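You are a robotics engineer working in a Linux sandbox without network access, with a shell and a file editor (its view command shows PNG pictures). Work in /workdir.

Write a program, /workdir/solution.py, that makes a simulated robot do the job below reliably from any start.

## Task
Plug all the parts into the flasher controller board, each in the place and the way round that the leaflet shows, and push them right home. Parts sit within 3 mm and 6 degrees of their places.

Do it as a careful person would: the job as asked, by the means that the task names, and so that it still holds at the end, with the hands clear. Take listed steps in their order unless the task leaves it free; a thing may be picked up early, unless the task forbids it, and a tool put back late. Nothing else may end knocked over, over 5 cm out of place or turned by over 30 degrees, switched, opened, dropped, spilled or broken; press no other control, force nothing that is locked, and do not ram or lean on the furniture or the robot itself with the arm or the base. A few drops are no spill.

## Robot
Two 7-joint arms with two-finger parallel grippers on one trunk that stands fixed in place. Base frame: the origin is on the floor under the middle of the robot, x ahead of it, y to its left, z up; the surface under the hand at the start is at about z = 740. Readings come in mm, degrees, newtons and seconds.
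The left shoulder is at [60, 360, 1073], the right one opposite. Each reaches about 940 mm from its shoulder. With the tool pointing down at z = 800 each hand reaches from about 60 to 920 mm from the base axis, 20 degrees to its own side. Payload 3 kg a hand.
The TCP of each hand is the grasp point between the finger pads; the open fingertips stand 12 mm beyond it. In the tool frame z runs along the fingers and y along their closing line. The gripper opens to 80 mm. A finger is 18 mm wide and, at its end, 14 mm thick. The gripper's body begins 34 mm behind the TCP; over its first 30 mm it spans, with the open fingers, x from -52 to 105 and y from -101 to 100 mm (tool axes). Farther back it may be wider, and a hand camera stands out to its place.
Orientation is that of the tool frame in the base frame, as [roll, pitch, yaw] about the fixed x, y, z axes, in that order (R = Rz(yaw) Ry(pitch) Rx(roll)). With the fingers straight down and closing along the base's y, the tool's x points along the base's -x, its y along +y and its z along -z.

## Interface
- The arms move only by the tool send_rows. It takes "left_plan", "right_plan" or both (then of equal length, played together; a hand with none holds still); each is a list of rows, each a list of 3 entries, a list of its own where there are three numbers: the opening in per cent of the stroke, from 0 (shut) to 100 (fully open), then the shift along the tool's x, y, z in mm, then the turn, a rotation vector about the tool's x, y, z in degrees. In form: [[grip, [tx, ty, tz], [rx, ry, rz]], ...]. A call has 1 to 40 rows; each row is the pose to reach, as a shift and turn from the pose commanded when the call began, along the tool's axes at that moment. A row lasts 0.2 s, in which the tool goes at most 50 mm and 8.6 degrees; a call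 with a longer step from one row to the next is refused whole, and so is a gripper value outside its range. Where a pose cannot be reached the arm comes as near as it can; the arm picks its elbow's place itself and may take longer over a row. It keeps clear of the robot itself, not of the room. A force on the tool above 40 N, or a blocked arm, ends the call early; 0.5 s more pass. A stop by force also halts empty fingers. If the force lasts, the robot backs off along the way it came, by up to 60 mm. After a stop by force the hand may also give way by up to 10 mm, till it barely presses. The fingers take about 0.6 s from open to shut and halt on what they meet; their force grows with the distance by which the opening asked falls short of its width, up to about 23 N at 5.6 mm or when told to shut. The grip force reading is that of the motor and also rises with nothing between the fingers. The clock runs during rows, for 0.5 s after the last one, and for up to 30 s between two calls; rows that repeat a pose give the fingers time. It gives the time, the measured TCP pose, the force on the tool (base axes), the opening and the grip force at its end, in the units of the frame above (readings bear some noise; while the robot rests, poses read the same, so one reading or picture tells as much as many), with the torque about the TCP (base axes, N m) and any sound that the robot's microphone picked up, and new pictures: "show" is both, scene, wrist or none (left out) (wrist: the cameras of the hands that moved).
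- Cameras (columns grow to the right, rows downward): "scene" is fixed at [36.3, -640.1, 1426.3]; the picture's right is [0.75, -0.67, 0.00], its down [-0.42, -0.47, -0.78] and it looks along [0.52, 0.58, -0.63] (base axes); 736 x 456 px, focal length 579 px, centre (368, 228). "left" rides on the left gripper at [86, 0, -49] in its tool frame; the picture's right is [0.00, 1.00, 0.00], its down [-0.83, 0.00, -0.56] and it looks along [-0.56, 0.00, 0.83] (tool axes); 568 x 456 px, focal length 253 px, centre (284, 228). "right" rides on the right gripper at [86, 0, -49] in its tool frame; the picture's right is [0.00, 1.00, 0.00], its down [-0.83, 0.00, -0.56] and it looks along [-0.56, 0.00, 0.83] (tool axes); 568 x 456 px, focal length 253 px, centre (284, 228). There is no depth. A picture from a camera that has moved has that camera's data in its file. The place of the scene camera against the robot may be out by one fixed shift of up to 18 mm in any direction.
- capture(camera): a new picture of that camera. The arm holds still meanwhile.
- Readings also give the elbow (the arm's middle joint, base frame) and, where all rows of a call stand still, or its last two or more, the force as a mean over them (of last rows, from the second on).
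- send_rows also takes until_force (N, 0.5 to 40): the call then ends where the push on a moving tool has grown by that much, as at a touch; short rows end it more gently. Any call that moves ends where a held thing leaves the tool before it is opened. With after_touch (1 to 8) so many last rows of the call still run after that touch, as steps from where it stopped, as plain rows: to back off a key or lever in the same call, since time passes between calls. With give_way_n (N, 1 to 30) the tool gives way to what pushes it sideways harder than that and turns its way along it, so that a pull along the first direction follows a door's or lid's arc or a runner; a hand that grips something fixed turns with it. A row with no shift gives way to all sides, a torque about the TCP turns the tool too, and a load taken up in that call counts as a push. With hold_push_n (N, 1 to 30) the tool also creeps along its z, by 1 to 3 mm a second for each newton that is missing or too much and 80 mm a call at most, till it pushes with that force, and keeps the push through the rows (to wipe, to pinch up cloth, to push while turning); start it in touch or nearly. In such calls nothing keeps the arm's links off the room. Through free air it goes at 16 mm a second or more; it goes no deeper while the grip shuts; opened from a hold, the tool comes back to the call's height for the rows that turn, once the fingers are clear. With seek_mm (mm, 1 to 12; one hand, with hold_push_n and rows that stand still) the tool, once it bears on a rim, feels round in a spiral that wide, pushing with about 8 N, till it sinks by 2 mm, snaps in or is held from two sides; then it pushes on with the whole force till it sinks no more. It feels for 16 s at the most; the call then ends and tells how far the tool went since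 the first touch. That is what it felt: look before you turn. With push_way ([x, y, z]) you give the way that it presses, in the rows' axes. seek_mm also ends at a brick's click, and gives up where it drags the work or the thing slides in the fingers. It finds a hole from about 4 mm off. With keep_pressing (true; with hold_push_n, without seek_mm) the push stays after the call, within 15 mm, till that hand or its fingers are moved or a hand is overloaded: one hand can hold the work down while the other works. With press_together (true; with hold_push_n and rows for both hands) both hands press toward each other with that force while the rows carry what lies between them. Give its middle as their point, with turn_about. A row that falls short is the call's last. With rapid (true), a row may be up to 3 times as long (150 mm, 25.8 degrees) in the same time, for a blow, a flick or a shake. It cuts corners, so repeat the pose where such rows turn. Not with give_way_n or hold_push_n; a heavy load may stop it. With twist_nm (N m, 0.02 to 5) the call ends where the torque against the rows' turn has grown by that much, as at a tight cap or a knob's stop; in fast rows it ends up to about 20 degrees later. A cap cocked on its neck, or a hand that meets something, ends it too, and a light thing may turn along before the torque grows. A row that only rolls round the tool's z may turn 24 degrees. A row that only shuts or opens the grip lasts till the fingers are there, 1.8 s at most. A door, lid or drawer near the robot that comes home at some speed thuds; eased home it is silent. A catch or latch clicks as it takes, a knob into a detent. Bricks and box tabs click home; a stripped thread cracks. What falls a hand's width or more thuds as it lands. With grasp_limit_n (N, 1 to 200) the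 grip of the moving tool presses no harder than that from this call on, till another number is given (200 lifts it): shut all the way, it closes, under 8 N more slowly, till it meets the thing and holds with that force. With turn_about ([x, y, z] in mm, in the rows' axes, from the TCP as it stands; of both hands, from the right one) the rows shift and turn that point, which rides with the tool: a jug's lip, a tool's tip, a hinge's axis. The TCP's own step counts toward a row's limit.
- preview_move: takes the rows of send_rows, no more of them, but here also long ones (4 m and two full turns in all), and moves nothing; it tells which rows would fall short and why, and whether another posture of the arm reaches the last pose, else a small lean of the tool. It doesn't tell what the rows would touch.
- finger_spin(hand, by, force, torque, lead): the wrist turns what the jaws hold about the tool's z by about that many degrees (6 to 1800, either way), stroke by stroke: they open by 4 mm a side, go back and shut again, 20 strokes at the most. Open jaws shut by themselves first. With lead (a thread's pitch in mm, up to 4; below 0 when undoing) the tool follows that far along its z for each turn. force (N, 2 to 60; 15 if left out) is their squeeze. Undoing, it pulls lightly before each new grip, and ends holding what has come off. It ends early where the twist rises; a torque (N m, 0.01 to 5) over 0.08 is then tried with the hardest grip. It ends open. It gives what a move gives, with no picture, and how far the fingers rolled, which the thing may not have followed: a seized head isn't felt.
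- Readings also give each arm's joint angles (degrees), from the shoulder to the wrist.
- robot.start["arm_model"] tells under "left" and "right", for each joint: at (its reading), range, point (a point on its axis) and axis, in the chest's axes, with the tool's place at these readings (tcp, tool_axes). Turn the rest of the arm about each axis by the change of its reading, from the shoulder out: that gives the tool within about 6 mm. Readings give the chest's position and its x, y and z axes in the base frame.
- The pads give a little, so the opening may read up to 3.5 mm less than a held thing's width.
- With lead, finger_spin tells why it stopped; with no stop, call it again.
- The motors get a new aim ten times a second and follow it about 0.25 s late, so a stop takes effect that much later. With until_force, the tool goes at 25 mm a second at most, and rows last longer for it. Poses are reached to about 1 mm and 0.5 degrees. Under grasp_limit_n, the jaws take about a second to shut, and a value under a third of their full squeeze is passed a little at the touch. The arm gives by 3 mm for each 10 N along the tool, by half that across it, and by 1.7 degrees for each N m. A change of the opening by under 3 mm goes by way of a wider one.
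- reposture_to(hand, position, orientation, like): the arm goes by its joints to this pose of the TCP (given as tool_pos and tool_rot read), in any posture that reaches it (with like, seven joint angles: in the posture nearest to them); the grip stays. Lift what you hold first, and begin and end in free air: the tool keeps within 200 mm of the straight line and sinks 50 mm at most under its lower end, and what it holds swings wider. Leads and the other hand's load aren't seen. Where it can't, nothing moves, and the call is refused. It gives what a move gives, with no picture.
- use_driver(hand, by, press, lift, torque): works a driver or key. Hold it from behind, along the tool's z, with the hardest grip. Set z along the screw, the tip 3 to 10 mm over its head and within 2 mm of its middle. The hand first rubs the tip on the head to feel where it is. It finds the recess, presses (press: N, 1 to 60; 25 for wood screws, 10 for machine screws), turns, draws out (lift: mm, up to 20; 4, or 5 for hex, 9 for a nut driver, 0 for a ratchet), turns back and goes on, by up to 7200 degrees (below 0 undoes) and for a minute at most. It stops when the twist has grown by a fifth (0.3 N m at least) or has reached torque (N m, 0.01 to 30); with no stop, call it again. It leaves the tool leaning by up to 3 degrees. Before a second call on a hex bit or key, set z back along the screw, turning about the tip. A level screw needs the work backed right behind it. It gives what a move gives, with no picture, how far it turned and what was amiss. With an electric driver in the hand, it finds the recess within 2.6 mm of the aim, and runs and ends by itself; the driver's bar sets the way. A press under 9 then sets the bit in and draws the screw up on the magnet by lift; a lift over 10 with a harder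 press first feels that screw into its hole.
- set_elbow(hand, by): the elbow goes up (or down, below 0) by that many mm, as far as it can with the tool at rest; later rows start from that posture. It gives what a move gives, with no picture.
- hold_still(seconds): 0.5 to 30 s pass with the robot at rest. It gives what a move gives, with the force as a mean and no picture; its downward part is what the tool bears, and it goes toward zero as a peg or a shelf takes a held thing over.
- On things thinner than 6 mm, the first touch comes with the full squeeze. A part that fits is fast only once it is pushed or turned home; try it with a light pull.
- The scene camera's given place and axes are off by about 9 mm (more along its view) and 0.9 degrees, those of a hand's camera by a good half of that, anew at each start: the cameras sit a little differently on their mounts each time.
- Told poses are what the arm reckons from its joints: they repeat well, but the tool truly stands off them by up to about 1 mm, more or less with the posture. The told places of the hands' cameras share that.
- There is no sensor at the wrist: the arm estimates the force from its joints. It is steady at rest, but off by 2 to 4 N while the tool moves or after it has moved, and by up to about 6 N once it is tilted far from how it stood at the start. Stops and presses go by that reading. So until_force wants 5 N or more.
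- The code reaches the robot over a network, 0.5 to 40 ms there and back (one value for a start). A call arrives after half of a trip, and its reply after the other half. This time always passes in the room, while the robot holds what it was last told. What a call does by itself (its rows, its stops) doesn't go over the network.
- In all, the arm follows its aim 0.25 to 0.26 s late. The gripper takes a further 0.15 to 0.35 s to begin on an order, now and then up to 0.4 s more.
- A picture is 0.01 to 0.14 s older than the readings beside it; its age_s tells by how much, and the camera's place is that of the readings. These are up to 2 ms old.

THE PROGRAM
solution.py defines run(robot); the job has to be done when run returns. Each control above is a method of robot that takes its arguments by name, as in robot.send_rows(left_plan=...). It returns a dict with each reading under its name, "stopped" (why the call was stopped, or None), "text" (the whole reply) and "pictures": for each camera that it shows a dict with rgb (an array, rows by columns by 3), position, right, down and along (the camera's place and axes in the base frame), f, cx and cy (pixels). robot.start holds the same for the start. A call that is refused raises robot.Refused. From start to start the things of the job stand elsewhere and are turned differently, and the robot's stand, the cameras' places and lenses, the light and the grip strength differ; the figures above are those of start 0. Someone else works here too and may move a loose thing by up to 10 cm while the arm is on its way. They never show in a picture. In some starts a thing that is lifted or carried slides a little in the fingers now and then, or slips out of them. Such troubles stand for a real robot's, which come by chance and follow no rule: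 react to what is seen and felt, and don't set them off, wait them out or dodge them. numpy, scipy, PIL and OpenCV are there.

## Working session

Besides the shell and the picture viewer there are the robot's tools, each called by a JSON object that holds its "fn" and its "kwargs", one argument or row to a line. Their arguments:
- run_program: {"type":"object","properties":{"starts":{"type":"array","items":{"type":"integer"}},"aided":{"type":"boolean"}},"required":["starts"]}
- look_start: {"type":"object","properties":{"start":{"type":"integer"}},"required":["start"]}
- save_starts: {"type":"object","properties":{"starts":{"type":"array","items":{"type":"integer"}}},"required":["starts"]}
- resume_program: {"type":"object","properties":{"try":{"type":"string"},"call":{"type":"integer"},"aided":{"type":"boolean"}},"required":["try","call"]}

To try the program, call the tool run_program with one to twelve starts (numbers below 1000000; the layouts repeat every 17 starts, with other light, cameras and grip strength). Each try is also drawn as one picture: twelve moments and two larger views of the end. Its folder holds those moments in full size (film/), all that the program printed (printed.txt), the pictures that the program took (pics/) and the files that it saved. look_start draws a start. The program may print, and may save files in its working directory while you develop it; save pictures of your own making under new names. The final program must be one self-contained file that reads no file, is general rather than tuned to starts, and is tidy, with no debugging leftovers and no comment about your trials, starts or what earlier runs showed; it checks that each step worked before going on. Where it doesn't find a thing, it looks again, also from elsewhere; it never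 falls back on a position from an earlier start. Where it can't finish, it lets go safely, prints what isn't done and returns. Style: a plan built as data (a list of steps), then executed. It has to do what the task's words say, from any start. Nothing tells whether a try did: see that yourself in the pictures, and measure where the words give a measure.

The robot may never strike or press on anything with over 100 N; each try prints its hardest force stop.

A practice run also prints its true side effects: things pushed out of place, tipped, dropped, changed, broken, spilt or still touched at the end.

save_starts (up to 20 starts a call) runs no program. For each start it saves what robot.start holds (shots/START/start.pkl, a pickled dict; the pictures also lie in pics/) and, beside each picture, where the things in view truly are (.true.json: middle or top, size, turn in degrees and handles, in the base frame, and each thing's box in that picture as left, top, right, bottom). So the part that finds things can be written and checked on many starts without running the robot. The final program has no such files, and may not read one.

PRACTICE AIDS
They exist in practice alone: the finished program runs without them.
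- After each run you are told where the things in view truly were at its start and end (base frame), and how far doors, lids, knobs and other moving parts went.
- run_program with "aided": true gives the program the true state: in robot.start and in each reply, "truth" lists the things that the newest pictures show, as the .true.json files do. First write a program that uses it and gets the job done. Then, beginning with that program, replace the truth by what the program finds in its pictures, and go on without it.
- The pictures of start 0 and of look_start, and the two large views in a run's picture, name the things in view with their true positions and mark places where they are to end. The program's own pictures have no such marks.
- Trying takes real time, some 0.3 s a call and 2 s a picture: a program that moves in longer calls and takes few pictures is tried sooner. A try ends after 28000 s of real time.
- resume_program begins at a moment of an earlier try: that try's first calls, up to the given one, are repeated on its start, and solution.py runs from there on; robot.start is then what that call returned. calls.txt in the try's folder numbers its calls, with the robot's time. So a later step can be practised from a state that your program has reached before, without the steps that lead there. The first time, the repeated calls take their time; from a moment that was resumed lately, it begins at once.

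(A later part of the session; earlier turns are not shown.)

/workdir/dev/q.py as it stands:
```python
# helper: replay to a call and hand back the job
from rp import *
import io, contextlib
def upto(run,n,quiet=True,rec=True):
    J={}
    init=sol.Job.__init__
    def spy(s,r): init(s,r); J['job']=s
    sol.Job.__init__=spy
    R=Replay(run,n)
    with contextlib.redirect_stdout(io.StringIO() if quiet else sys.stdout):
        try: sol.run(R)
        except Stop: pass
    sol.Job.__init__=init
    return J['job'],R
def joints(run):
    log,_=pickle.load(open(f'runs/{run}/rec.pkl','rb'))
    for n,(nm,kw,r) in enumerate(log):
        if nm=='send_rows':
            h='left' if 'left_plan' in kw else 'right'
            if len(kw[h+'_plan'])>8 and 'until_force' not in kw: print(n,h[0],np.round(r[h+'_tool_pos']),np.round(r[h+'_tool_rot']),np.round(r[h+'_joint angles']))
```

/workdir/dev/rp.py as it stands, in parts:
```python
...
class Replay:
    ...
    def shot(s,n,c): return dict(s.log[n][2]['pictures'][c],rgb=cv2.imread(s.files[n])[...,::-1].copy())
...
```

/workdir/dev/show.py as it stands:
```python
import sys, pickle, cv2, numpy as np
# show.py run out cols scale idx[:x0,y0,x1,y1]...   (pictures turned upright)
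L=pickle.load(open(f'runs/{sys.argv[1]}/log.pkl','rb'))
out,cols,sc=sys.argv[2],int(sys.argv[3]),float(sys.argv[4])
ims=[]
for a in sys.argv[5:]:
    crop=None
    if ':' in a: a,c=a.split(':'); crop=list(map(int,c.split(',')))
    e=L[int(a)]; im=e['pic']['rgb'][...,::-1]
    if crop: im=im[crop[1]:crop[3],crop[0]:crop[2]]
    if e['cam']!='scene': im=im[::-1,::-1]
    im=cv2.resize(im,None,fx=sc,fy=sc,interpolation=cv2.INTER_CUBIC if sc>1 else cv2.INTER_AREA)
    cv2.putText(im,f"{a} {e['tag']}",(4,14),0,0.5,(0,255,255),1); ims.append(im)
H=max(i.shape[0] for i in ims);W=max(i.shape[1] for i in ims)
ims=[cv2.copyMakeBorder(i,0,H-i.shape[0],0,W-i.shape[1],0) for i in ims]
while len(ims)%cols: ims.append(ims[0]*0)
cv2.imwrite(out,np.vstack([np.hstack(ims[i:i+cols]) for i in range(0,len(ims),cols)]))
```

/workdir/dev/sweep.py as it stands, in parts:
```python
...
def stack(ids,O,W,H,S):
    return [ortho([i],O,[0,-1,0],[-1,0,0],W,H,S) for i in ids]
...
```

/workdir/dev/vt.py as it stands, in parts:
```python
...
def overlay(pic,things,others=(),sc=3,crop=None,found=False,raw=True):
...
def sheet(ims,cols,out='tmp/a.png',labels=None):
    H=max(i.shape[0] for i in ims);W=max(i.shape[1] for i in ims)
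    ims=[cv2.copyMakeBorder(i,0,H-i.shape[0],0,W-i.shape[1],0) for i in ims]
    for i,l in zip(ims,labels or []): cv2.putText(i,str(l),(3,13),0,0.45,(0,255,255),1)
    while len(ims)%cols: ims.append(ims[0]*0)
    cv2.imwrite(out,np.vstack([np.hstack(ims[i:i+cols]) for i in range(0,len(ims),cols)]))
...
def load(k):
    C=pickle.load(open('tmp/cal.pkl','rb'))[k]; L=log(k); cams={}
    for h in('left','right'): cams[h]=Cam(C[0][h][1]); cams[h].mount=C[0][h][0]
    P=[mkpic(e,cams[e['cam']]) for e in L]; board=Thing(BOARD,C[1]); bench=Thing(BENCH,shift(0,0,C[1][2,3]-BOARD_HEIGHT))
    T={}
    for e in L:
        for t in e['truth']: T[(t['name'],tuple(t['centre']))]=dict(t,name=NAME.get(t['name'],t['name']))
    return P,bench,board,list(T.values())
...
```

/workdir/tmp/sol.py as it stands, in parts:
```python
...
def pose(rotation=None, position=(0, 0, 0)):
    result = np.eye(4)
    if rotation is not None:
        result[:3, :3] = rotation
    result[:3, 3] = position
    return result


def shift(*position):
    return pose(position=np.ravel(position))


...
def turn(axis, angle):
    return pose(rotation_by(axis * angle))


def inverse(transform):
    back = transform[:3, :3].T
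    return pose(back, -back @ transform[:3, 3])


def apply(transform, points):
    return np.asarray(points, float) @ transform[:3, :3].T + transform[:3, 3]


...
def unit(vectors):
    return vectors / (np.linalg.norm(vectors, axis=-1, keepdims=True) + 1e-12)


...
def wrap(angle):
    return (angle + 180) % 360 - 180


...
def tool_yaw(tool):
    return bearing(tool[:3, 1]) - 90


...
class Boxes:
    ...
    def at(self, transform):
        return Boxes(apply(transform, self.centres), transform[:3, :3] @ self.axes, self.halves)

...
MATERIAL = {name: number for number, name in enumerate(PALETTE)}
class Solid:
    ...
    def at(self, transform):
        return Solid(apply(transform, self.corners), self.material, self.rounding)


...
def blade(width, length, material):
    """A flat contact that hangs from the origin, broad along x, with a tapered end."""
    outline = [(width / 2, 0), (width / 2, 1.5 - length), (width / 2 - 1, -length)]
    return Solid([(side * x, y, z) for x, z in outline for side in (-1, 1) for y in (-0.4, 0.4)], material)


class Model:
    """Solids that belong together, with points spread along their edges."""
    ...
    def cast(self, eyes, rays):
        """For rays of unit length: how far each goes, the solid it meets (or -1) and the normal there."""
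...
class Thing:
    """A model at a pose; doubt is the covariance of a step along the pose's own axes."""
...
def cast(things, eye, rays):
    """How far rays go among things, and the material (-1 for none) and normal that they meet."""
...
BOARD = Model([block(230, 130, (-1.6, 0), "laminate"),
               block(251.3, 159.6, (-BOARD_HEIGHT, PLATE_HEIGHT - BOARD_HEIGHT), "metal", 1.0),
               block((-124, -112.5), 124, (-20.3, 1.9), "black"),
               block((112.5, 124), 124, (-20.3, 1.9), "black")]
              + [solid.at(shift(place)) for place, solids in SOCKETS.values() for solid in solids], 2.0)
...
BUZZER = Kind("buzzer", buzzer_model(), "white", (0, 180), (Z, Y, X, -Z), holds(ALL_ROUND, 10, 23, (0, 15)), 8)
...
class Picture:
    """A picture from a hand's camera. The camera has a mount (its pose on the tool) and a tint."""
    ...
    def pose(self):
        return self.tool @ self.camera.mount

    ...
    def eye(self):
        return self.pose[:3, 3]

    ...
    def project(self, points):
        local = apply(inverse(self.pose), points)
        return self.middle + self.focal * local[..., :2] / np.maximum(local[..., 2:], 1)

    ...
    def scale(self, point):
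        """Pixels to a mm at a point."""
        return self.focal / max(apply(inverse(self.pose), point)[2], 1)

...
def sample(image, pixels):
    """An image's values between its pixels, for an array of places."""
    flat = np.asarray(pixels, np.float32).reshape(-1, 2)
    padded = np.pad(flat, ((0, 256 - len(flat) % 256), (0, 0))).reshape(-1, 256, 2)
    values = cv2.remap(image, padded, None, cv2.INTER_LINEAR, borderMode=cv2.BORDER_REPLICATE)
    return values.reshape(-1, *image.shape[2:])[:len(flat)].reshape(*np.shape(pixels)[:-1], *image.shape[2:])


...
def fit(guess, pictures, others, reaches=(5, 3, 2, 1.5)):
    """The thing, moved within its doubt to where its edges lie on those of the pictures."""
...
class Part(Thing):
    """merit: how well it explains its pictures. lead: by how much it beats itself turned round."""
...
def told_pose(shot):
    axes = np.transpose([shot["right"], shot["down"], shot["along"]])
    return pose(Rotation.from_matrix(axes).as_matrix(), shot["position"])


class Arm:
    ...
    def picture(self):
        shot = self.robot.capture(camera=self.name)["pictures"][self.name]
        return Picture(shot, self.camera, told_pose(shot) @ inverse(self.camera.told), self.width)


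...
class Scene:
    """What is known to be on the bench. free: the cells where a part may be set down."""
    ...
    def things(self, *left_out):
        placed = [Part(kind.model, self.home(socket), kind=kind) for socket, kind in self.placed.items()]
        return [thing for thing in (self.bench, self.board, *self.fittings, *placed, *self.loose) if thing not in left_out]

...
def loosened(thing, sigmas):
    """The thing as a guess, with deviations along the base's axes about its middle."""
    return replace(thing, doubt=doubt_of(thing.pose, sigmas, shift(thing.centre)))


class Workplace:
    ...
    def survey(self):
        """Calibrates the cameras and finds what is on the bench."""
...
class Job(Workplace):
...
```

{"fn": "run_program", "kwargs": {
  "starts": [3,4,5,6,7,8,9,10],
  "aided": true
}}

```text
start 3: the program ran to its end; ended at 117 s after 66 calls; force stops 0; side effects: none; picture: runs/010_start3/film.png
truly, at the start (base frame, mm): relay middle [572.0, 68.0, 748.0], turned 83.0 degrees; red fuse middle [836.0, -46.0, 742.0], turned -16.0 degrees; green terminal plug middle [486.0, 126.0, 751.0], turned 90.0 degrees; relay middle [894.0, 117.0, 758.0], turned -12.0 degrees; yellow fuse middle [808.0, -92.0, 742.0], turned -81.0 degrees; green terminal plug middle [568.0, -24.0, 751.0], turned 160.0 degrees; relay middle [552.0, -80.0, 758.0], turned -96.0 degrees; blue fuse middle [554.0, -134.0, 742.0], turned 62.0 degrees; green terminal plug middle [799.0, -342.0, 751.0], turned 98.0 degrees; orange terminal plug middle [706.0, -408.0, 751.0], turned 75.0 degrees; timer card middle [715.0, -303.0, 769.0], turned -86.0 degrees; buzzer middle [621.0, -409.0, 752.0], turned -123.0 degrees; black knob middle [498.0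, -395.0, 749.0], turned -122.0 degrees; parts holder middle [672.0, -283.0, 748.0], turned -86.0 degrees; parts holder middle [683.0, 132.0, 748.0], turned -90.0 degrees; blue lead middle [523.0, -563.0, 742.0]
truly, at the end (base frame, mm): relay middle [572.0, 68.0, 748.0], turned 83.0 degrees; red fuse middle [836.0, -46.0, 742.0], turned -16.0 degrees; green terminal plug middle [486.0, 126.0, 751.0], turned 90.0 degrees; relay middle [894.0, 117.0, 758.0], turned -12.0 degrees; yellow fuse middle [808.0, -92.0, 742.0], turned -81.0 degrees; green terminal plug middle [568.0, -24.0, 751.0], turned 160.0 degrees; relay middle [552.0, -80.0, 758.0], turned -96.0 degrees; blue fuse middle [554.0, -134.0, 742.0], turned 62.0 degrees; green terminal plug middle [799.0, -342.0, 751.0], turned 98.0 degrees; orange terminal plug middle [706.0, -408.0, 751.0], turned 75.0 degrees; timer card middle [715.0, -303.0, 769.0], turned -86.0 degrees; buzzer middle [621.0, -409.0, 752.0], turned -123.0 degrees; black knob middle [498.0, -395.0, 749.0], turned -122.0 degrees; parts holder middle [672.0, -283.0, 748.0], turned -86.0 degrees; yellow lead middle [623.0, -563.0, 742.0]; blue lead middle [523.0, -563.0, 742.0]
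[30] stock 13 ['0.99', '0.90', '0.88', '0.86', '0.85', '0.85', '0.82', '0.82', '0.82', '0.81', '0.80', '0.79', '0.61']
[34] 70 -30 40 [ -21.   26.   12.  124.   46.   35. -121.]
[38] 50 -15 22 [-19.  25.  11. 131.  27.  19. -84.]
[42] 30 -30 28 [ -39.   32.   38.  130.   63.   -0. -102.]
[46] -10 -15 22 [ 23.  27. -21. 135.  44.   7. -27.]
[50] -30 -30 28 [ 27.  33. -19. 132.  57. -12. -16.]
[54] -50 -30 40 [ 62.  50. -54. 130.  60.  11.  15.]
[58] -70 -15 22 [ 64.  52. -59. 125.  56.  34.  37.]
[62] -90 -30 28 [ 70.  68. -67. 120.  49.  43.  66.]
[66] -110 -30 40 [ 67.  72. -71. 113.  46.  59.  85.]
Traceback (most recent call last):
  File "solution.py", line 1897, in run
    try: _run(_REC)
         ~~~~^^^^^^
  File "solution.py", line 1915, in _peek
    job.go(arm,tool_pose((450,150*arm.side,950))); t=arm.reading['time_s']; T=arm.tool; _p(arm.joints.round())
    ~~~~~~^^^^^^^^^^^^^^^^^^^^^^^^^^^^^^^^^^^^^^^
  File "solution.py", line 1570, in go
    raise Trouble(f"the {arm.name} arm has no way there")
<run_path>.Trouble: the right arm has no way there

start 4: the program ran to its end; ended at 110 s after 63 calls; force stops 0; side effects: none; picture: runs/010_start4/film.png
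truly, at the start (base frame, mm): relay middle [736.0, 175.0, 758.0], turned 56.0 degrees; red fuse middle [420.0, 192.0, 742.0], turned 5.0 degrees; green terminal plug middle [593.0, 362.0, 760.0], turned -89.0 degrees; relay middle [723.0, 357.0, 758.0], turned -176.0 degrees; yellow fuse middle [432.0, -52.0, 742.0], turned 60.0 degrees; green terminal plug middle [637.0, 317.0, 760.0], turned 1.0 degrees; relay middle [480.0, 137.0, 748.0], turned 91.0 degrees; blue fuse middle [454.0, 346.0, 742.0], turned 94.0 degrees; green terminal plug middle [717.0, -84.0, 751.0], turned -131.0 degrees; orange terminal plug middle [456.0, -118.0, 751.0], turned -170.0 degrees; timer card middle [656.0, -132.0, 769.0], turned -87.0 degrees; buzzer middle [715.0, 3.0, 752.0], turned 162.0 degrees; black knob middle [405.0, 77.0, 749.0], turned 93.0 degrees; parts holder middle [614.0, -111.0, 748.0], turned -87.0 degrees; parts holder middle [593.0, 339.0, 748.0], turned -89.0 degrees; leaflet middle [893.0, 43.0, 873.0], turned -83.0 degrees
truly, at the end (base frame, mm): relay middle [736.0, 175.0, 758.0], turned 56.0 degrees; red fuse middle [420.0, 192.0, 742.0], turned 5.0 degrees; relay middle [723.0, 357.0, 758.0], turned -176.0 degrees; yellow fuse middle [432.0, -52.0, 742.0], turned 60.0 degrees; green terminal plug middle [637.0, 317.0, 760.0], turned 1.0 degrees; relay middle [480.0, 137.0, 748.0], turned 91.0 degrees; blue fuse middle [454.0, 346.0, 742.0], turned 94.0 degrees; green terminal plug middle [717.0, -84.0, 751.0], turned -131.0 degrees; orange terminal plug middle [456.0, -118.0, 751.0], turned -170.0 degrees; timer card middle [656.0, -132.0, 769.0], turned -87.0 degrees; buzzer middle [741.0, 91.0, 752.0], turned 166.0 degrees; black knob middle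 [405.0, 77.0, 749.0], turned 93.0 degrees; parts holder middle [614.0, -111.0, 748.0], turned -87.0 degrees; leaflet middle [893.0, 43.0, 873.0], turned -83.0 degrees; blue plug middle [401.0, -484.0, 746.0], turned 97.0 degrees; blue plug middle [445.0, -484.0, 746.0], turned 100.0 degrees
[30] stock 13 ['0.93', '0.92', '0.91', '0.91', '0.89', '0.87', '0.86', '0.82', '0.81', '0.79', '0.78', '0.69', '0.59']
[35] -130 -30 40 [  15.   61.   12.   61.   19.   70. -116.]
[39] -90 -30 28 [ 17.  50.  11.  86.  33.  37. -93.]
[43] -70 -30 40 [ 22.  46.   7.  93.  39.  24. -78.]
[47] -50 -15 22 [ 39.  46. -13.  95.  30.  28. -43.]
[51] -10 -30 40 [ 59.  52. -30.  97.  38.  11.  -1.]
[55] 10 -15 22 [ 65.  56. -40.  91.  36.  35.  24.]
[59] 30 -30 28 [ 74.  68. -53.  87.  33.  35.  53.]
[63] 50 -30 40 [ 73.  73. -58.  77.  32.  52.  74.]
Traceback (most recent call last):
  File "solution.py", line 1897, in run
    try: _run(_REC)
         ~~~~^^^^^^
  File "solution.py", line 1915, in _peek
    job.go(arm,tool_pose((450,150*arm.side,950))); t=arm.reading['time_s']; T=arm.tool; _p(arm.joints.round())
    ~~~~~~^^^^^^^^^^^^^^^^^^^^^^^^^^^^^^^^^^^^^^^
  File "solution.py", line 1570, in go
    raise Trouble(f"the {arm.name} arm has no way there")
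<run_path>.Trouble: the left arm has no way there

start 5: the program ran to its end; ended at 115 s after 62 calls; force stops 0; side effects: none; picture: runs/010_start5/film.png
truly, at the start (base frame, mm): relay middle [464.0, 98.0, 758.0], turned 25.0 degrees; red fuse middle [405.0, 89.0, 742.0], turned 163.0 degrees; green terminal plug middle [745.0, 285.0, 751.0], turned -47.0 degrees; relay middle [675.0, 166.0, 758.0], turned 171.0 degrees; yellow fuse middle [581.0, -127.0, 742.0], turned 72.0 degrees; green terminal plug middle [728.0, 47.0, 751.0], turned -81.0 degrees; relay middle [422.0, 31.0, 758.0], turned -52.0 degrees; blue fuse middle [419.0, 276.0, 742.0], turned 124.0 degrees; green terminal plug middle [712.0, -56.0, 751.0], turned 31.0 degrees; orange terminal plug middle [682.0, -223.0, 751.0], turned 84.0 degrees; timer card middle [625.0, -215.0, 769.0], turned -90.0 degrees; buzzer middle [423.0, -85.0, 752.0], turned 89.0 degrees; black knob middle [636.0, -310.0, 749.0], turned 18.0 degrees; parts holder middle [583.0, 232.0, 748.0], turned -90.0 degrees; parts holder middle [583.0, -192.0, 748.0], turned -90.0 degrees; yellow lead middle [523.0, -463.0, 742.0]
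truly, at the end (base frame, mm): relay middle [464.0, 98.0, 758.0], turned 25.0 degrees; red fuse middle [405.0, 89.0, 742.0], turned 163.0 degrees; green terminal plug middle [745.0, 285.0, 751.0], turned -47.0 degrees; relay middle [675.0, 166.0, 758.0], turned 171.0 degrees; yellow fuse middle [581.0, -127.0, 742.0], turned 72.0 degrees; green terminal plug middle [728.0, 47.0, 751.0], turned -81.0 degrees; relay middle [422.0, 31.0, 758.0], turned -52.0 degrees; green terminal plug middle [712.0, -56.0, 751.0], turned 31.0 degrees; orange terminal plug middle [682.0, -223.0, 751.0], turned 84.0 degrees; timer card middle [625.0, -215.0, 769.0], turned -90.0 degrees; buzzer middle [423.0, -85.0, 752.0], turned 89.0 degrees; black knob middle [636.0, -310.0, 749.0], turned 18.0 degrees; parts holder middle [583.0, -192.0, 748.0], turned -90.0 degrees; blue lead middle [423.0, -462.0, 742.0]; yellow lead middle [523.0, -463.0, 742.0]; leaflet middle [862.0, -4.0, 873.0], turned -93.0 degrees
[30] stock 12 ['0.92', '0.88', '0.84', '0.80', '0.79', '0.74', '0.73', '0.70', '0.69', '0.63', '0.63', '0.63']
[34] 150 -30 28 [ -28.   35.   54.  135.   -5.   41. -121.]
[38] 130 -30 40 [ -34.   31.   59.  142.    4.   30. -111.]
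[42] 110 -15 22 [-16.  21.  44. 148.   1.  14. -86.]
[46] 90 -30 28 [-33.  33.  60. 153.  12.  -2. -83.]
[50] 70 -30 40 [-30.  32.  64. 156.  28. -16. -74.]
[54] 50 -15 22 [ 24.  16.  21. 153.  49.  -4. -56.]
[59] -110 -30 40 [  14.   25.   28.  125.  -28.   64. -188.]
[61] [ -3.  -8.  31. 147.   7.  40.  23.]
[62] [ -3.  -8.  31. 147.   7.  40.  23.] 0.8000000000000114 [ 0.1  0.1  0.1  0.   0.  -0.1] 
right_elbow: [88.0, -318.1, 1395.9]
right hand out of reach, approached as far as the arm can: row 1
chest position: [0.0, 0.1, 1073.1]
chest axes: [[1.0, 0.0, 0.0], [0.0, 1.0, 0.0], [0.0, 0.0, 1.0]]

start 6: the program ran to its end; ended at 92 s after 47 calls; force stops 0; side effects: none; picture: runs/010_start6/film.png
truly, at the start (base frame, mm): relay middle [383.0, 105.0, 758.0], turned -31.0 degrees; red fuse middle [637.0, 237.0, 742.0], turned -79.0 degrees; green terminal plug middle [375.0, 303.0, 751.0], turned -158.0 degrees; relay middle [669.0, 184.0, 758.0], turned 143.0 degrees; yellow fuse middle [535.0, -193.0, 742.0], turned 16.0 degrees; green terminal plug middle [551.0, 262.0, 751.0], turned 139.0 degrees; relay middle [667.0, 75.0, 758.0], turned -17.0 degrees; blue fuse middle [405.0, 57.0, 742.0], turned 85.0 degrees; green terminal plug middle [430.0, -24.0, 751.0], turned 95.0 degrees; orange terminal plug middle [664.0, -204.0, 751.0], turned -124.0 degrees; timer card middle [575.0, -115.0, 769.0], turned -90.0 degrees; buzzer middle [664.0, 22.0, 752.0], turned -10.0 degrees; black knob middle [340.0, 60.0, 749.0], turned 4.0 degrees; parts holder middle [533.0, 332.0, 748.0], turned -90.0 degrees; parts holder middle [533.0, -92.0, 748.0], turned -90.0 degrees; leaflet middle [819.0, 52.0, 873.0], turned -91.0 degrees
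truly, at the end (base frame, mm): relay middle [383.0, 105.0, 758.0], turned -31.0 degrees; red fuse middle [637.0, 237.0, 742.0], turned -79.0 degrees; green terminal plug middle [375.0, 303.0, 751.0], turned -158.0 degrees; relay middle [669.0, 184.0, 758.0], turned 143.0 degrees; yellow fuse middle [535.0, -193.0, 742.0], turned 16.0 degrees; relay middle [667.0, 75.0, 758.0], turned -17.0 degrees; blue fuse middle [405.0, 57.0, 742.0], turned 85.0 degrees; green terminal plug middle [430.0, -24.0, 751.0], turned 95.0 degrees; timer card middle [575.0, -115.0, 769.0], turned -90.0 degrees; buzzer middle [664.0, 22.0, 752.0], turned -10.0 degrees; black knob middle [340.0, 60.0, 749.0], turned 4.0 degrees; leaflet middle [819.0, 52.0, 873.0], turned -91.0 degrees; parts holder middle [533.0, -92.0, 748.0], turned -90.0 degrees; blue plug middle [395.0, -484.0, 746.0], turned 100.0 degrees; blue plug middle [351.0, -484.0, 746.0], turned 97.0 degrees; yellow plug middle [451.0, -484.0, 746.0], turned 103.0 degrees
[30] stock 12 ['0.93', '0.93', '0.88', '0.88', '0.87', '0.85', '0.81', '0.81', '0.80', '0.77', '0.71', '0.68']
[35] -70 -30 40 [ 12.  40.  19. 107.  36.  16. -79.]
[39] 10 -15 22 [ 68.  48. -38. 105.  34.  28.  24.]
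[43] 30 -30 28 [ 81.  62. -53. 102.  33.  28.  52.]
[47] 50 -30 40 [ 82.  67. -59.  94.  32.  46.  73.]
Traceback (most recent call last):
  File "solution.py", line 1897, in run
    try: _run(_REC)
         ~~~~^^^^^^
  File "solution.py", line 1915, in _peek
    job.go(arm,tool_pose((450,150*arm.side,950))); t=arm.reading['time_s']; T=arm.tool; _p(arm.joints.round())
    ~~~~~~^^^^^^^^^^^^^^^^^^^^^^^^^^^^^^^^^^^^^^^
  File "solution.py", line 1570, in go
    raise Trouble(f"the {arm.name} arm has no way there")
<run_path>.Trouble: the left arm has no way there

start 7: the program ran to its end; ended at 88 s after 40 calls; force stops 0; side effects: none; picture: runs/010_start7/film.png
truly, at the start (base frame, mm): relay middle [599.0, -86.0, 758.0], turned -101.0 degrees; red fuse middle [563.0, 77.0, 742.0], turned -90.0 degrees; green terminal plug middle [625.0, 162.0, 748.0], turned -31.0 degrees; relay middle [843.0, 149.0, 758.0], turned -32.0 degrees; yellow fuse middle [595.0, -17.0, 742.0], turned 134.0 degrees; green terminal plug middle [782.0, 60.0, 751.0], turned 144.0 degrees; relay middle [592.0, -243.0, 758.0], turned -96.0 degrees; blue fuse middle [631.0, -186.0, 742.0], turned 145.0 degrees; green terminal plug middle [873.0, -323.0, 751.0], turned -8.0 degrees; orange terminal plug middle [705.0, -404.0, 751.0], turned -117.0 degrees; timer card middle [793.0, -333.0, 769.0], turned -92.0 degrees; buzzer middle [646.0, -244.0, 752.0], turned 61.0 degrees; black knob middle [820.0, -421.0, 749.0], turned -175.0 degrees; parts holder middle [733.0, 132.0, 748.0], turned -90.0 degrees; parts holder middle [752.0, -308.0, 748.0], turned -92.0 degrees; blue lead middle [573.0, -562.0, 742.0]
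truly, at the end (base frame, mm): relay middle [599.0, -86.0, 758.0], turned -101.0 degrees; red fuse middle [563.0, 77.0, 742.0], turned -90.0 degrees; green terminal plug middle [625.0, 162.0, 748.0], turned -31.0 degrees; relay middle [843.0, 149.0, 758.0], turned -32.0 degrees; yellow fuse middle [595.0, -17.0, 742.0], turned 134.0 degrees; green terminal plug middle [782.0, 60.0, 751.0], turned 144.0 degrees; relay middle [592.0, -243.0, 758.0], turned -96.0 degrees; blue fuse middle [631.0, -186.0, 742.0], turned 145.0 degrees; green terminal plug middle [873.0, -323.0, 751.0], turned -8.0 degrees; orange terminal plug middle [705.0, -404.0, 751.0], turned -117.0 degrees; timer card middle [793.0, -333.0, 769.0], turned -92.0 degrees; buzzer middle [623.0, -340.0, 752.0], turned 98.0 degrees; black knob middle [820.0, -421.0, 749.0], turned -175.0 degrees; parts holder middle [752.0, -308.0, 748.0], turned -92.0 degrees; parts holder middle [733.0, 132.0, 748.0], turned -90.0 degrees
[26] stock 13 ['0.95', '0.94', '0.91', '0.90', '0.89', '0.89', '0.87', '0.85', '0.82', '0.81', '0.81', '0.75', '0.58']
[30] 130 -30 40 [ -27.   44.   36.  102.   -0.   58. -125.]
[34] 30 -30 28 [-16.  35.  33. 129.  42. -10. -67.]
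[38] -50 -30 40 [ 75.  52. -56. 123.  32.  21.  54.]
[39] [ 85. -13. -58. 146. -17.  42.  40.]
[40] [ 59.  -8. -31. 147.  -6.  40.  33.] 1.4000000000000057 [-0.3 -0.4  0.1 -0.1 -0.   0.1] 08.9, -361.0, 1396.0]
right hand out of reach, approached as far as the arm can: row 1
chest position: [0.0, -0.1, 1073.0]
chest axes: [[1.0, 0.0, -0.0001], [0.0, 1.0, 0.0001], [0.0001, -0.0001, 1.0]]

start 8: the program ran to its end; ended at 77 s after 33 calls; force stops 0; side effects: none; picture: runs/010_start8/film.png
truly, at the start (base frame, mm): relay middle [650.0, 250.0, 758.0], turned 135.0 degrees; red fuse middle [420.0, 247.0, 742.0], turned -31.0 degrees; green terminal plug middle [332.0, 335.0, 751.0], turned -109.0 degrees; relay middle [529.0, 395.0, 758.0], turned -42.0 degrees; yellow fuse middle [399.0, -108.0, 742.0], turned 130.0 degrees; green terminal plug middle [534.0, 259.0, 751.0], turned 179.0 degrees; relay middle [368.0, 201.0, 758.0], turned 8.0 degrees; blue fuse middle [655.0, 192.0, 742.0], turned -154.0 degrees; green terminal plug middle [674.0, -61.0, 751.0], turned -101.0 degrees; orange terminal plug middle [571.0, -160.0, 760.0], turned 98.0 degrees; timer card middle [612.0, -154.0, 769.0], turned -82.0 degrees; buzzer middle [421.0, 165.0, 752.0], turned 118.0 degrees; black knob middle [337.0, -16.0, 749.0], turned 175.0 degrees; parts holder middle [568.0, -137.0, 748.0], turned -82.0 degrees; parts holder middle [533.0, 332.0, 748.0], turned -90.0 degrees; yellow lead middle [473.0, -363.0, 742.0]
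truly, at the end (base frame, mm): relay middle [650.0, 250.0, 758.0], turned 135.0 degrees; red fuse middle [420.0, 247.0, 742.0], turned -31.0 degrees; green terminal plug middle [332.0, 335.0, 751.0], turned -109.0 degrees; relay middle [529.0, 395.0, 758.0], turned -42.0 degrees; yellow fuse middle [399.0, -108.0, 742.0], turned 130.0 degrees; green terminal plug middle [534.0, 259.0, 751.0], turned 179.0 degrees; relay middle [368.0, 201.0, 758.0], turned 8.0 degrees; blue fuse middle [655.0, 192.0, 742.0], turned -154.0 degrees; green terminal plug middle [674.0, -61.0, 751.0], turned -101.0 degrees; orange terminal plug middle [571.0, -160.0, 760.0], turned 98.0 degrees; timer card middle [612.0, -154.0, 769.0], turned -82.0 degrees; buzzer middle [421.0, 165.0, 752.0], turned 118.0 degrees; black knob middle [337.0, -16.0, 749.0], turned 175.0 degrees; parts holder middle [533.0, 332.0, 748.0], turned -90.0 degrees; blue plug middle [395.0, -484.0, 746.0], turned 100.0 degrees; blue plug middle [351.0, -484.0, 746.0], turned 97.0 degrees
[30] stock 12 ['0.92', '0.90', '0.88', '0.84', '0.84', '0.80', '0.80', '0.79', '0.78', '0.74', '0.72', '0.66']
[32] [  5.  -7.  24. 146.   5.  40.  25.]
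[33] [  5.  -7.  24. 146.   5.  40.  25.] 0.7999999999999972 [-0.1  0.2 -0.1  0.  -0.1  0. ] _joint angles: [-4.7, -28.1, -24.5, 147.6, -13.2, 58.9, -20.0]
right_elbow: [-24.8, -386.9, 1387.0]
chest position: [-0.1, -0.0, 1073.0]
chest axes: [[1.0, 0.0, 0.0], [0.0, 1.0, 0.0], [0.0, 0.0, 1.0]]

start 9: the program ran to its end; ended at 89 s after 48 calls; force stops 0; side effects: none; picture: runs/010_start9/film.png
truly, at the start (base frame, mm): relay middle [485.0, 197.0, 758.0], turned -66.0 degrees; red fuse middle [439.0, 166.0, 742.0], turned 13.0 degrees; green terminal plug middle [570.0, 374.0, 751.0], turned 85.0 degrees; relay middle [524.0, 111.0, 758.0], turned 176.0 degrees; yellow fuse middle [499.0, -79.0, 742.0], turned -53.0 degrees; green terminal plug middle [717.0, 228.0, 748.0], turned -84.0 degrees; relay middle [452.0, -13.0, 758.0], turned -66.0 degrees; blue fuse middle [437.0, 226.0, 742.0], turned -36.0 degrees; green terminal plug middle [755.0, -133.0, 751.0], turned 86.0 degrees; orange terminal plug middle [709.0, -235.0, 751.0], turned -127.0 degrees; timer card middle [675.0, -165.0, 769.0], turned -90.0 degrees; buzzer middle [814.0, -19.0, 752.0], turned 104.0 degrees; black knob middle [753.0, 154.0, 749.0], turned -125.0 degrees; parts holder middle [633.0, -142.0, 748.0], turned -90.0 degrees; parts holder middle [683.0, 319.0, 748.0], turned -91.0 degrees; yellow lead middle [573.0, -413.0, 742.0]
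truly, at the end (base frame, mm): relay middle [485.0, 197.0, 758.0], turned -66.0 degrees; red fuse middle [439.0, 166.0, 742.0], turned 13.0 degrees; green terminal plug middle [570.0, 374.0, 751.0], turned 85.0 degrees; relay middle [524.0, 111.0, 758.0], turned 176.0 degrees; yellow fuse middle [499.0, -79.0, 742.0], turned -53.0 degrees; green terminal plug middle [717.0, 228.0, 748.0], turned -84.0 degrees; relay middle [452.0, -13.0, 758.0], turned -66.0 degrees; blue fuse middle [437.0, 226.0, 742.0], turned -36.0 degrees; green terminal plug middle [755.0, -133.0, 751.0], turned 86.0 degrees; orange terminal plug middle [709.0, -235.0, 751.0], turned -127.0 degrees; timer card middle [675.0, -165.0, 769.0], turned -90.0 degrees; buzzer middle [814.0, -19.0, 752.0], turned 104.0 degrees; black knob middle [753.0, 154.0, 749.0], turned -125.0 degrees; parts holder middle [633.0, -142.0, 748.0], turned -90.0 degrees; blue lead middle [473.0, -413.0, 742.0]; yellow lead middle [573.0, -413.0, 742.0]
[30] stock 12 ['0.91', '0.85', '0.82', '0.80', '0.79', '0.76', '0.76', '0.75', '0.73', '0.72', '0.72', '0.63']
[34] 50 -15 22 [ 13.  62.  14.  66.  -7.  40. -26.]
[38] 30 -30 28 [19. 60.  6. 74. -4. 17. -5.]
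[42] 10 -30 40 [ 32.  59. -10.  74.  -2.  19.  21.]
[46] -10 -15 22 [ 35.  63. -13.  63.   3.  43.  38.]
[47] [ 42.  -7. -13. 147.  -2.  40.  30.]
[48] [ 42.  -7. -13. 146.  -2.  40.  30.] 0.9000000000000057 [-0.2  0.1 -0.   0.   0.   0. ] ght_elbow: [103.1, -348.1, 1397.1]
right hand out of reach, approached as far as the arm can: row 1
chest position: [-0.1, -0.1, 1073.1]
chest axes: [[1.0, 0.0, 0.0], [0.0, 1.0, 0.0], [0.0, 0.0, 1.0]]

start 10: the program ran to its end; ended at 105 s after 59 calls; force stops 0; side effects: none; picture: runs/010_start10/film.png
truly, at the start (base frame, mm): relay middle [520.0, -60.0, 758.0], turned 178.0 degrees; red fuse middle [773.0, -131.0, 742.0], turned 87.0 degrees; green terminal plug middle [447.0, 43.0, 751.0], turned -136.0 degrees; relay middle [545.0, 258.0, 758.0], turned 21.0 degrees; yellow fuse middle [398.0, -292.0, 742.0], turned 13.0 degrees; green terminal plug middle [679.0, 116.0, 747.0], turned -33.0 degrees; relay middle [472.0, -18.0, 758.0], turned 171.0 degrees; blue fuse middle [526.0, 121.0, 742.0], turned -67.0 degrees; green terminal plug middle [597.0, -174.0, 751.0], turned -77.0 degrees; orange terminal plug middle [674.0, -287.0, 760.0], turned 83.0 degrees; timer card middle [716.0, -293.0, 769.0], turned -97.0 degrees; buzzer middle [439.0, -203.0, 752.0], turned 22.0 degrees; black knob middle [530.0, -182.0, 749.0], turned 12.0 degrees; parts holder middle [633.0, 182.0, 748.0], turned -90.0 degrees; parts holder middle [677.0, -265.0, 748.0], turned -97.0 degrees; leaflet middle [945.0, -49.0, 873.0], turned -85.0 degrees
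truly, at the end (base frame, mm): relay middle [520.0, -60.0, 758.0], turned 178.0 degrees; red fuse middle [773.0, -131.0, 742.0], turned 87.0 degrees; green terminal plug middle [447.0, 43.0, 751.0], turned -136.0 degrees; relay middle [545.0, 258.0, 758.0], turned 21.0 degrees; yellow fuse middle [398.0, -292.0, 742.0], turned 13.0 degrees; green terminal plug middle [679.0, 116.0, 747.0], turned -33.0 degrees; relay middle [472.0, -18.0, 758.0], turned 171.0 degrees; blue fuse middle [526.0, 121.0, 742.0], turned -67.0 degrees; green terminal plug middle [597.0, -174.0, 751.0], turned -77.0 degrees; orange terminal plug middle [674.0, -287.0, 760.0], turned 83.0 degrees; timer card middle [716.0, -293.0, 769.0], turned -97.0 degrees; buzzer middle [439.0, -203.0, 752.0], turned 22.0 degrees; black knob middle [530.0, -182.0, 749.0], turned 12.0 degrees; parts holder middle [677.0, -265.0, 748.0], turned -97.0 degrees; blue lead middle [473.0, -513.0, 742.0]; yellow lead middle [573.0, -513.0, 742.0]
[30] stock 13 ['0.89', '0.88', '0.84', '0.82', '0.82', '0.82', '0.81', '0.79', '0.77', '0.73', '0.69', '0.63', '0.59']
[34] 150 -30 28 [ -30.   23.   43.  140.    7.   46. -142.]
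[38] 130 -30 40 [ -36.   18.   48.  145.   21.   38. -136.]
[42] 110 -15 22 [ -26.   15.   41.  153.   16.   18. -112.]
[46] 90 -30 28 [ -47.   22.   62.  154.   49.   12. -124.]
[50] 70 -30 40 [ -54.   31.   76.  155.   68.   -6. -124.]
[55] -90 -30 28 [ -20.   24.   49.  140.  -55.   57. -197.]
[59] -110 -30 40 [ -21.   24.   49.  136.  -43.   62. -189.]
Traceback (most recent call last):
  File "solution.py", line 1897, in run
    try: _run(_REC)
         ~~~~^^^^^^
  File "solution.py", line 1915, in _peek
    job.go(arm,tool_pose((450,150*arm.side,950))); t=arm.reading['time_s']; T=arm.tool; _p(arm.joints.round())
    ~~~~~~^^^^^^^^^^^^^^^^^^^^^^^^^^^^^^^^^^^^^^^
  File "solution.py", line 1570, in go
    raise Trouble(f"the {arm.name} arm has no way there")
<run_path>.Trouble: the right arm has no way there
```

```bash
cd /workdir/dev; python3 - <<'E'
s=open('q.py').read()
s=s.replace("def upto(","""def cache(run):
    of=sol.find_parts
    def cached(kinds,pictures,others,wanted):
        f=f'tmp/cache_{run}.pkl'; big=len(pictures)>8 and not getattr(cached,'used',0)
        if big: cached.used=1
        if big and os.path.exists(f): return [Part(KIND[n].model,w,d,KIND[n],m,l) for n,w,d,m,l in pickle.load(open(f,'rb'))]
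        r=of(kinds,pictures,others,wanted)
        if big: pickle.dump([(p.kind.name,p.pose,p.doubt,p.merit,p.lead) for p in r],open(f,'wb'))
        return r
    sol.find_parts=cached
    return of
def pic_at(job,R,n):
    h=R.log[n][1]['camera']; arm=job.arms[h=='right']; shot=R.shot(n,h)
    w=R.log[[k for k in range(n) if R.log[k][0]!='capture'][-1]][2][h+'_width']
    return Picture(shot,arm.camera,told_pose(shot)@inverse(arm.camera.told),w)
def upto(""")
open('q.py','w').write(s)
E
cat > d2.py <<'E'
from q import *
def one(k):
    run=f'010_start{k}'; sol.Job.take_stock=lambda *a:None
    R=Replay(run); job=sol.Job(R); job.survey(); n0=R.n
    where=[e for e in R.events if e[1]=='buzzer'][0][2]['pose']; out=[]
    for n in R.files:
        if n>n0:
            t=[t for t in R.log[n][2]['truth'] if t['name']=='buzzer']
            if t and np.linalg.norm(np.array(t[0]['centre'][:2])-where[:2,3])<5: p=pic_at(job,R,n); p.hand=p.hand; out.append((p,t[0]['yaw']))
    pickle.dump((where,job.scene.board.pose,out),open(f'tmp/peek{k}.pkl','wb'))
from multiprocessing import Pool
with Pool(2) as pool: pool.map(one,[3,4,5,6,7,9,10])
E
timeout 500 python3 d2.py; cat > d3.py <<'E'
from q import *
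ims=[];labs=[]
for k in [3,4,5,6,7,9,10]:
    where,B,out=pickle.load(open(f'tmp/peek{k}.pkl','rb'))
    for p,yaw in out[:6]:
        c=p.project(where[:3,3]).astype(int)
        ims.append(overlay(p,[],sc=3,crop=(c[0]-42,c[1]-32,c[0]+42,c[1]+22))); labs.append(f'{k} rel {wrap(2*(yaw-tool_yaw(p.tool)))/2:.0f} el {math.degrees(math.asin(unit(p.eye-where[:3,3]+8*Z)[2])):.0f}')
sheet(ims,6,labels=labs)
E
python3 d3.py
```

```text
(no output)
```

View /workdir/tmp/a.png

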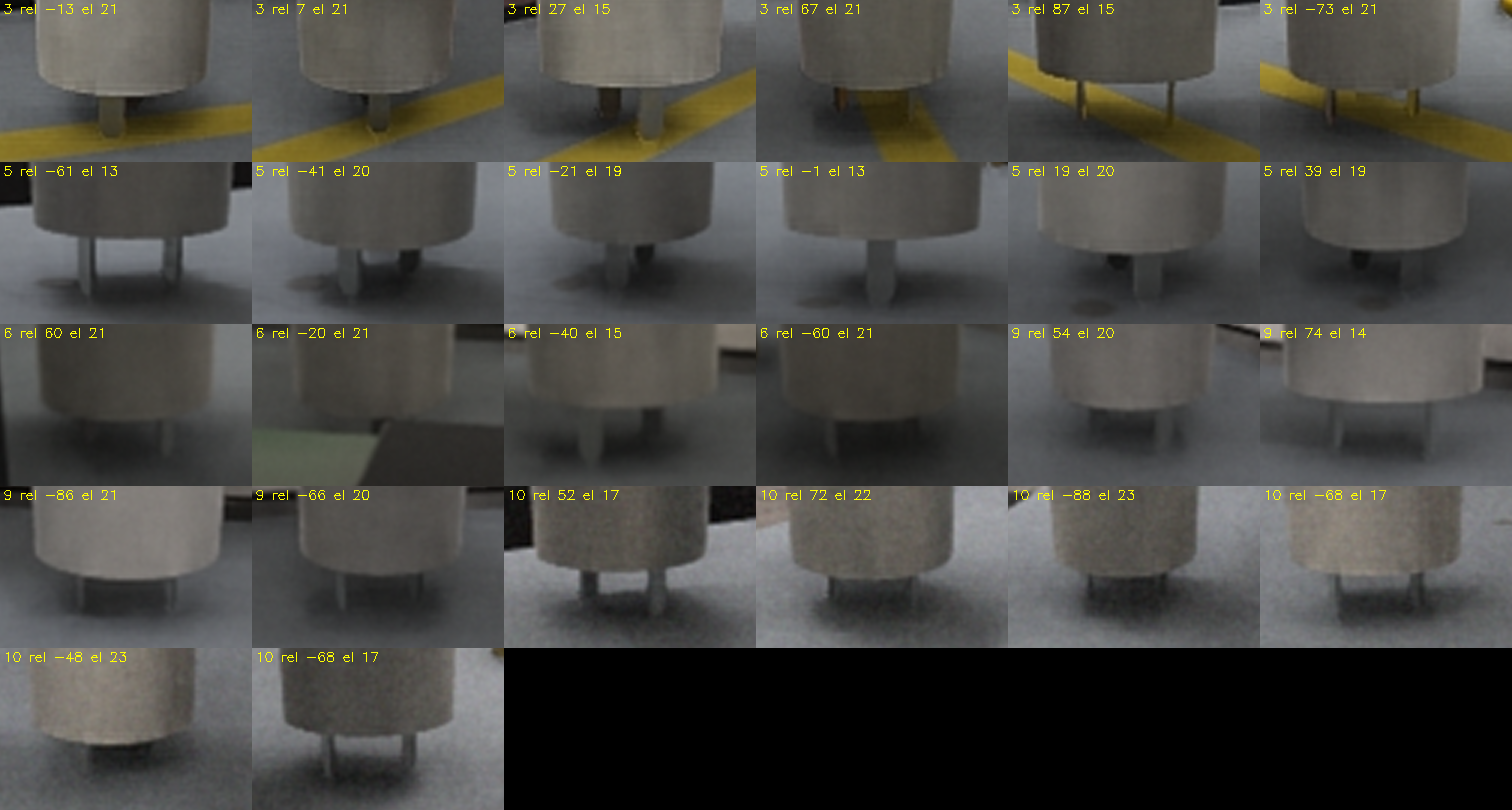

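```bash
cd /workdir; python3 dev/show.py 005_start0 tmp/a.png 3 2.2 49:164,250,404,456 50:164,250,404,456 51:164,250,404,456
```

```text
(no output)
```

View /workdir/tmp/a.png

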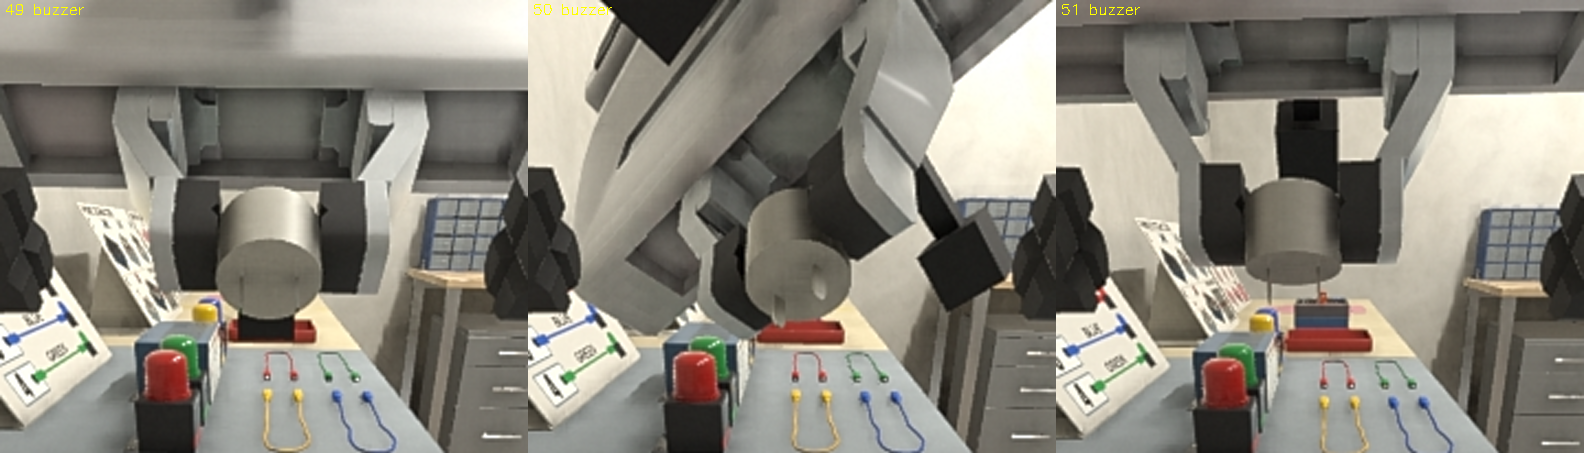

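```bash
cd /workdir; cat >> src/f_parts.py <<'E'


BLADE_YAWS = np.arange(0, 180, 2.0)


def blade_evidence(buzzer, picture, others):
    """For each of the yaws, how well its blades account for the upright edges seen under a standing buzzer."""
    foot = buzzer.pose[:3, 3] - 4 * Z
    steps = np.arange(-10, 10.1, 0.2) * picture.scale(foot)
    pixels = picture.project(foot) + np.stack(np.meshgrid(steps, steps[10:-10:2]), -1)
    rays, blur = picture.rays(pixels.reshape(-1, 2)), 0.8 / (steps[1] - steps[0])
    free = cast([*others, *picture.hand], picture.eye, rays)[0] > np.linalg.norm(foot - picture.eye) - 9
    free &= ~np.isin(cast([buzzer], picture.eye, rays)[1], [MATERIAL["white"], MATERIAL["black"]])
    free = cv2.erode(np.uint8(free).reshape(pixels.shape[:2]), np.ones((5, 7))) > 0
    image = cv2.GaussianBlur(np.log(sample(picture.colours, pixels) + 8), (0, 0), blur / 2)
    slopes = np.array([np.gradient(np.roll(image, by, axis=1), axis=1)[free] for by in range(-2, 3)])
    evidence = np.zeros(len(BLADE_YAWS))
    for number, yaw in enumerate(BLADE_YAWS if free.sum() > 300 else []):
        back = inverse(shift(buzzer.pose[:3, 3]) @ turn(Z, yaw))
        met = buzzer.model.cast(apply(back, picture.eye), rays @ back[:3, :3].T)[1].reshape(free.shape)
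        blades = np.transpose([np.gradient(cv2.GaussianBlur(np.float32(met == solid), (0, 0), blur, sigmaY=blur / 2), axis=1)[free]
                               for solid in (2, 3)])
        shares = blades.T @ slopes
        explained = np.sum(shares * np.linalg.solve(blades.T @ blades + 0.01 * np.eye(2), shares), axis=(1, 2))
        evidence[number] = -np.log(1 - explained.max() / np.sum(slopes[2] ** 2) * 0.9)
    return evidence
E
cd dev; cat > d4.py <<'E'
from q import *
import itertools
for k in [3,5,6,9,10]:
    where,B,out=pickle.load(open(f'tmp/peek{k}.pkl','rb')); sc=Scene(Thing(BOARD,B)); E=[]; txt=''
    for p,yaw in out:
        t0=time.time(); part=Part(BUZZER.model,where,None,BUZZER); f=fit(loosened(part,(1.5,1.5,.5,.5,.5,.1)),[p],sc.things(),(5,3,2,1.5))
        e=blade_evidence(f,p,sc.things()); E.append(e); best=BLADE_YAWS[e.argmax()]; far=np.abs(wrap(2*(BLADE_YAWS-best))/2)>9
        txt+=f' [{wrap(2*(yaw-tool_yaw(p.tool)))/2:.0f}: {wrap(2*(best-yaw))/2:.0f} {e.max():.2f} {e.max()-e[far].max():.2f}]'
    print(k,txt,f'{time.time()-t0:.1f}s')
    print('   pairs',[int(wrap(2*(BLADE_YAWS[(a+b).argmax()]-yaw))/2) for a,b in itertools.combinations(E,2)],'all',wrap(2*(BLADE_YAWS[sum(E).argmax()]-yaw))/2)
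E
python3 d4.py
```

```text
3  [-13: 1 0.57 0.28] [7: 1 0.35 0.17] [27: 1 0.57 0.40] [67: 17 0.27 0.01] [87: 3 0.69 0.24] [-73: -15 0.28 0.04] [-53: -3 0.72 0.12] [-33: -3 0.62 0.16] [-13: 1 0.46 0.26] 0.5s
   pairs [1, 1, 1, 1, 1, 1, -1, 1, 1, 1, 1, 1, 1, -1, 1, 1, 1, 1, 1, -1, 1, 5, -15, 1, -3, 1, 3, 1, -1, 1, -5, -3, 1, -3, 1, -1] all 1.0
5  [-61: -59 0.45 0.04] [-41: -3 0.51 0.10] [-21: 7 0.70 0.07] [-1: 7 0.11 0.07] [19: -1 0.85 0.52] [39: -1 0.69 0.28] [19: 1 0.63 0.33] 0.3s
   pairs [-1, -1, -59, -1, -1, 1, -3, -3, -1, -3, -3, 7, -1, -1, 5, -1, -3, 5, -1, -1, -1] all -1.0
6  [60: 14 0.40 0.05] [-20: 10 0.00 0.00] [-40: 0 0.67 0.43] [-60: -12 0.73 0.19] 0.2s
   pairs [14, 2, -12, 0, -12, 0] all 0.0
9  [54: 2 0.50 0.16] [74: 22 0.26 0.01] [-86: -6 0.29 0.06] [-66: -18 0.70 0.04] 0.3s
   pairs [2, 2, -10, 8, -18, -10] all -2.0
10  [52: 6 0.53 0.10] [72: 16 0.32 0.05] [-88: 2 0.38 0.03] [-68: 10 0.18 0.00] [-48: -88 0.18 0.02] [-68: -46 0.35 0.01] [-48: -2 0.46 0.10] 0.2s
   pairs [6, 6, 6, 4, 6, 4, 6, 16, 26, 6, -2, 8, 2, 6, -2, 30, 6, -2, 6, -2, -2] all 6.0
```

```bash
cd /workdir/dev; cat > d5.py <<'E'
from q import *
D=[]
for k in [3,5,6,9,10]:
    where,B,out=pickle.load(open(f'tmp/peek{k}.pkl','rb')); sc=Scene(Thing(BOARD,B))
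    for p,yaw in out:
        part=Part(BUZZER.model,where,None,BUZZER); D.append((fit(loosened(part,(1.5,1.5,.5,.5,.5,.1)),[p],sc.things(),(5,3,2,1.5)),p,sc.things(),yaw))
for r,w,L in [(6,3.4,8),(6.2,3.4,8),(6.4,3.4,8),(6.6,3.4,8),(6.3,3.0,8),(6.3,3.8,8),(6.3,3.4,7.3),(6.3,2.6,8)]:
    m=Model(BUZZER.model.solids[:2]+[blade(w,L,'metal').at(shift(x,0,0)@turn(Z,90)) for x in(-r,r)]); tot=0
    for f,p,o,yaw in D:
        sol.BLADE_YAWS=np.array([yaw*1.]); tot+=blade_evidence(Thing(m,f.pose),p,o)[0]
    print(r,w,L,tot)
ims=[]
for f,p,o,yaw in D[:24]:
    c=p.project(f.pose[:3,3]).astype(int); ims.append(overlay(p,[Thing(BUZZER.model,shift(f.pose[:3,3])@turn(Z,yaw))],o,sc=3,crop=(c[0]-42,c[1]-32,c[0]+42,c[1]+22),raw=False))
sheet(ims,6)
E
python3 d5.py
```

```text
6 3.4 8 12.363890260960197
6.2 3.4 8 12.044205254334269
6.4 3.4 8 11.623084051136496
6.6 3.4 8 10.467921626037239
6.3 3.0 8 12.081776938816978
6.3 3.8 8 10.388903745706182
6.3 3.4 7.3 10.911370286183839
6.3 2.6 8 10.96483197601215
```

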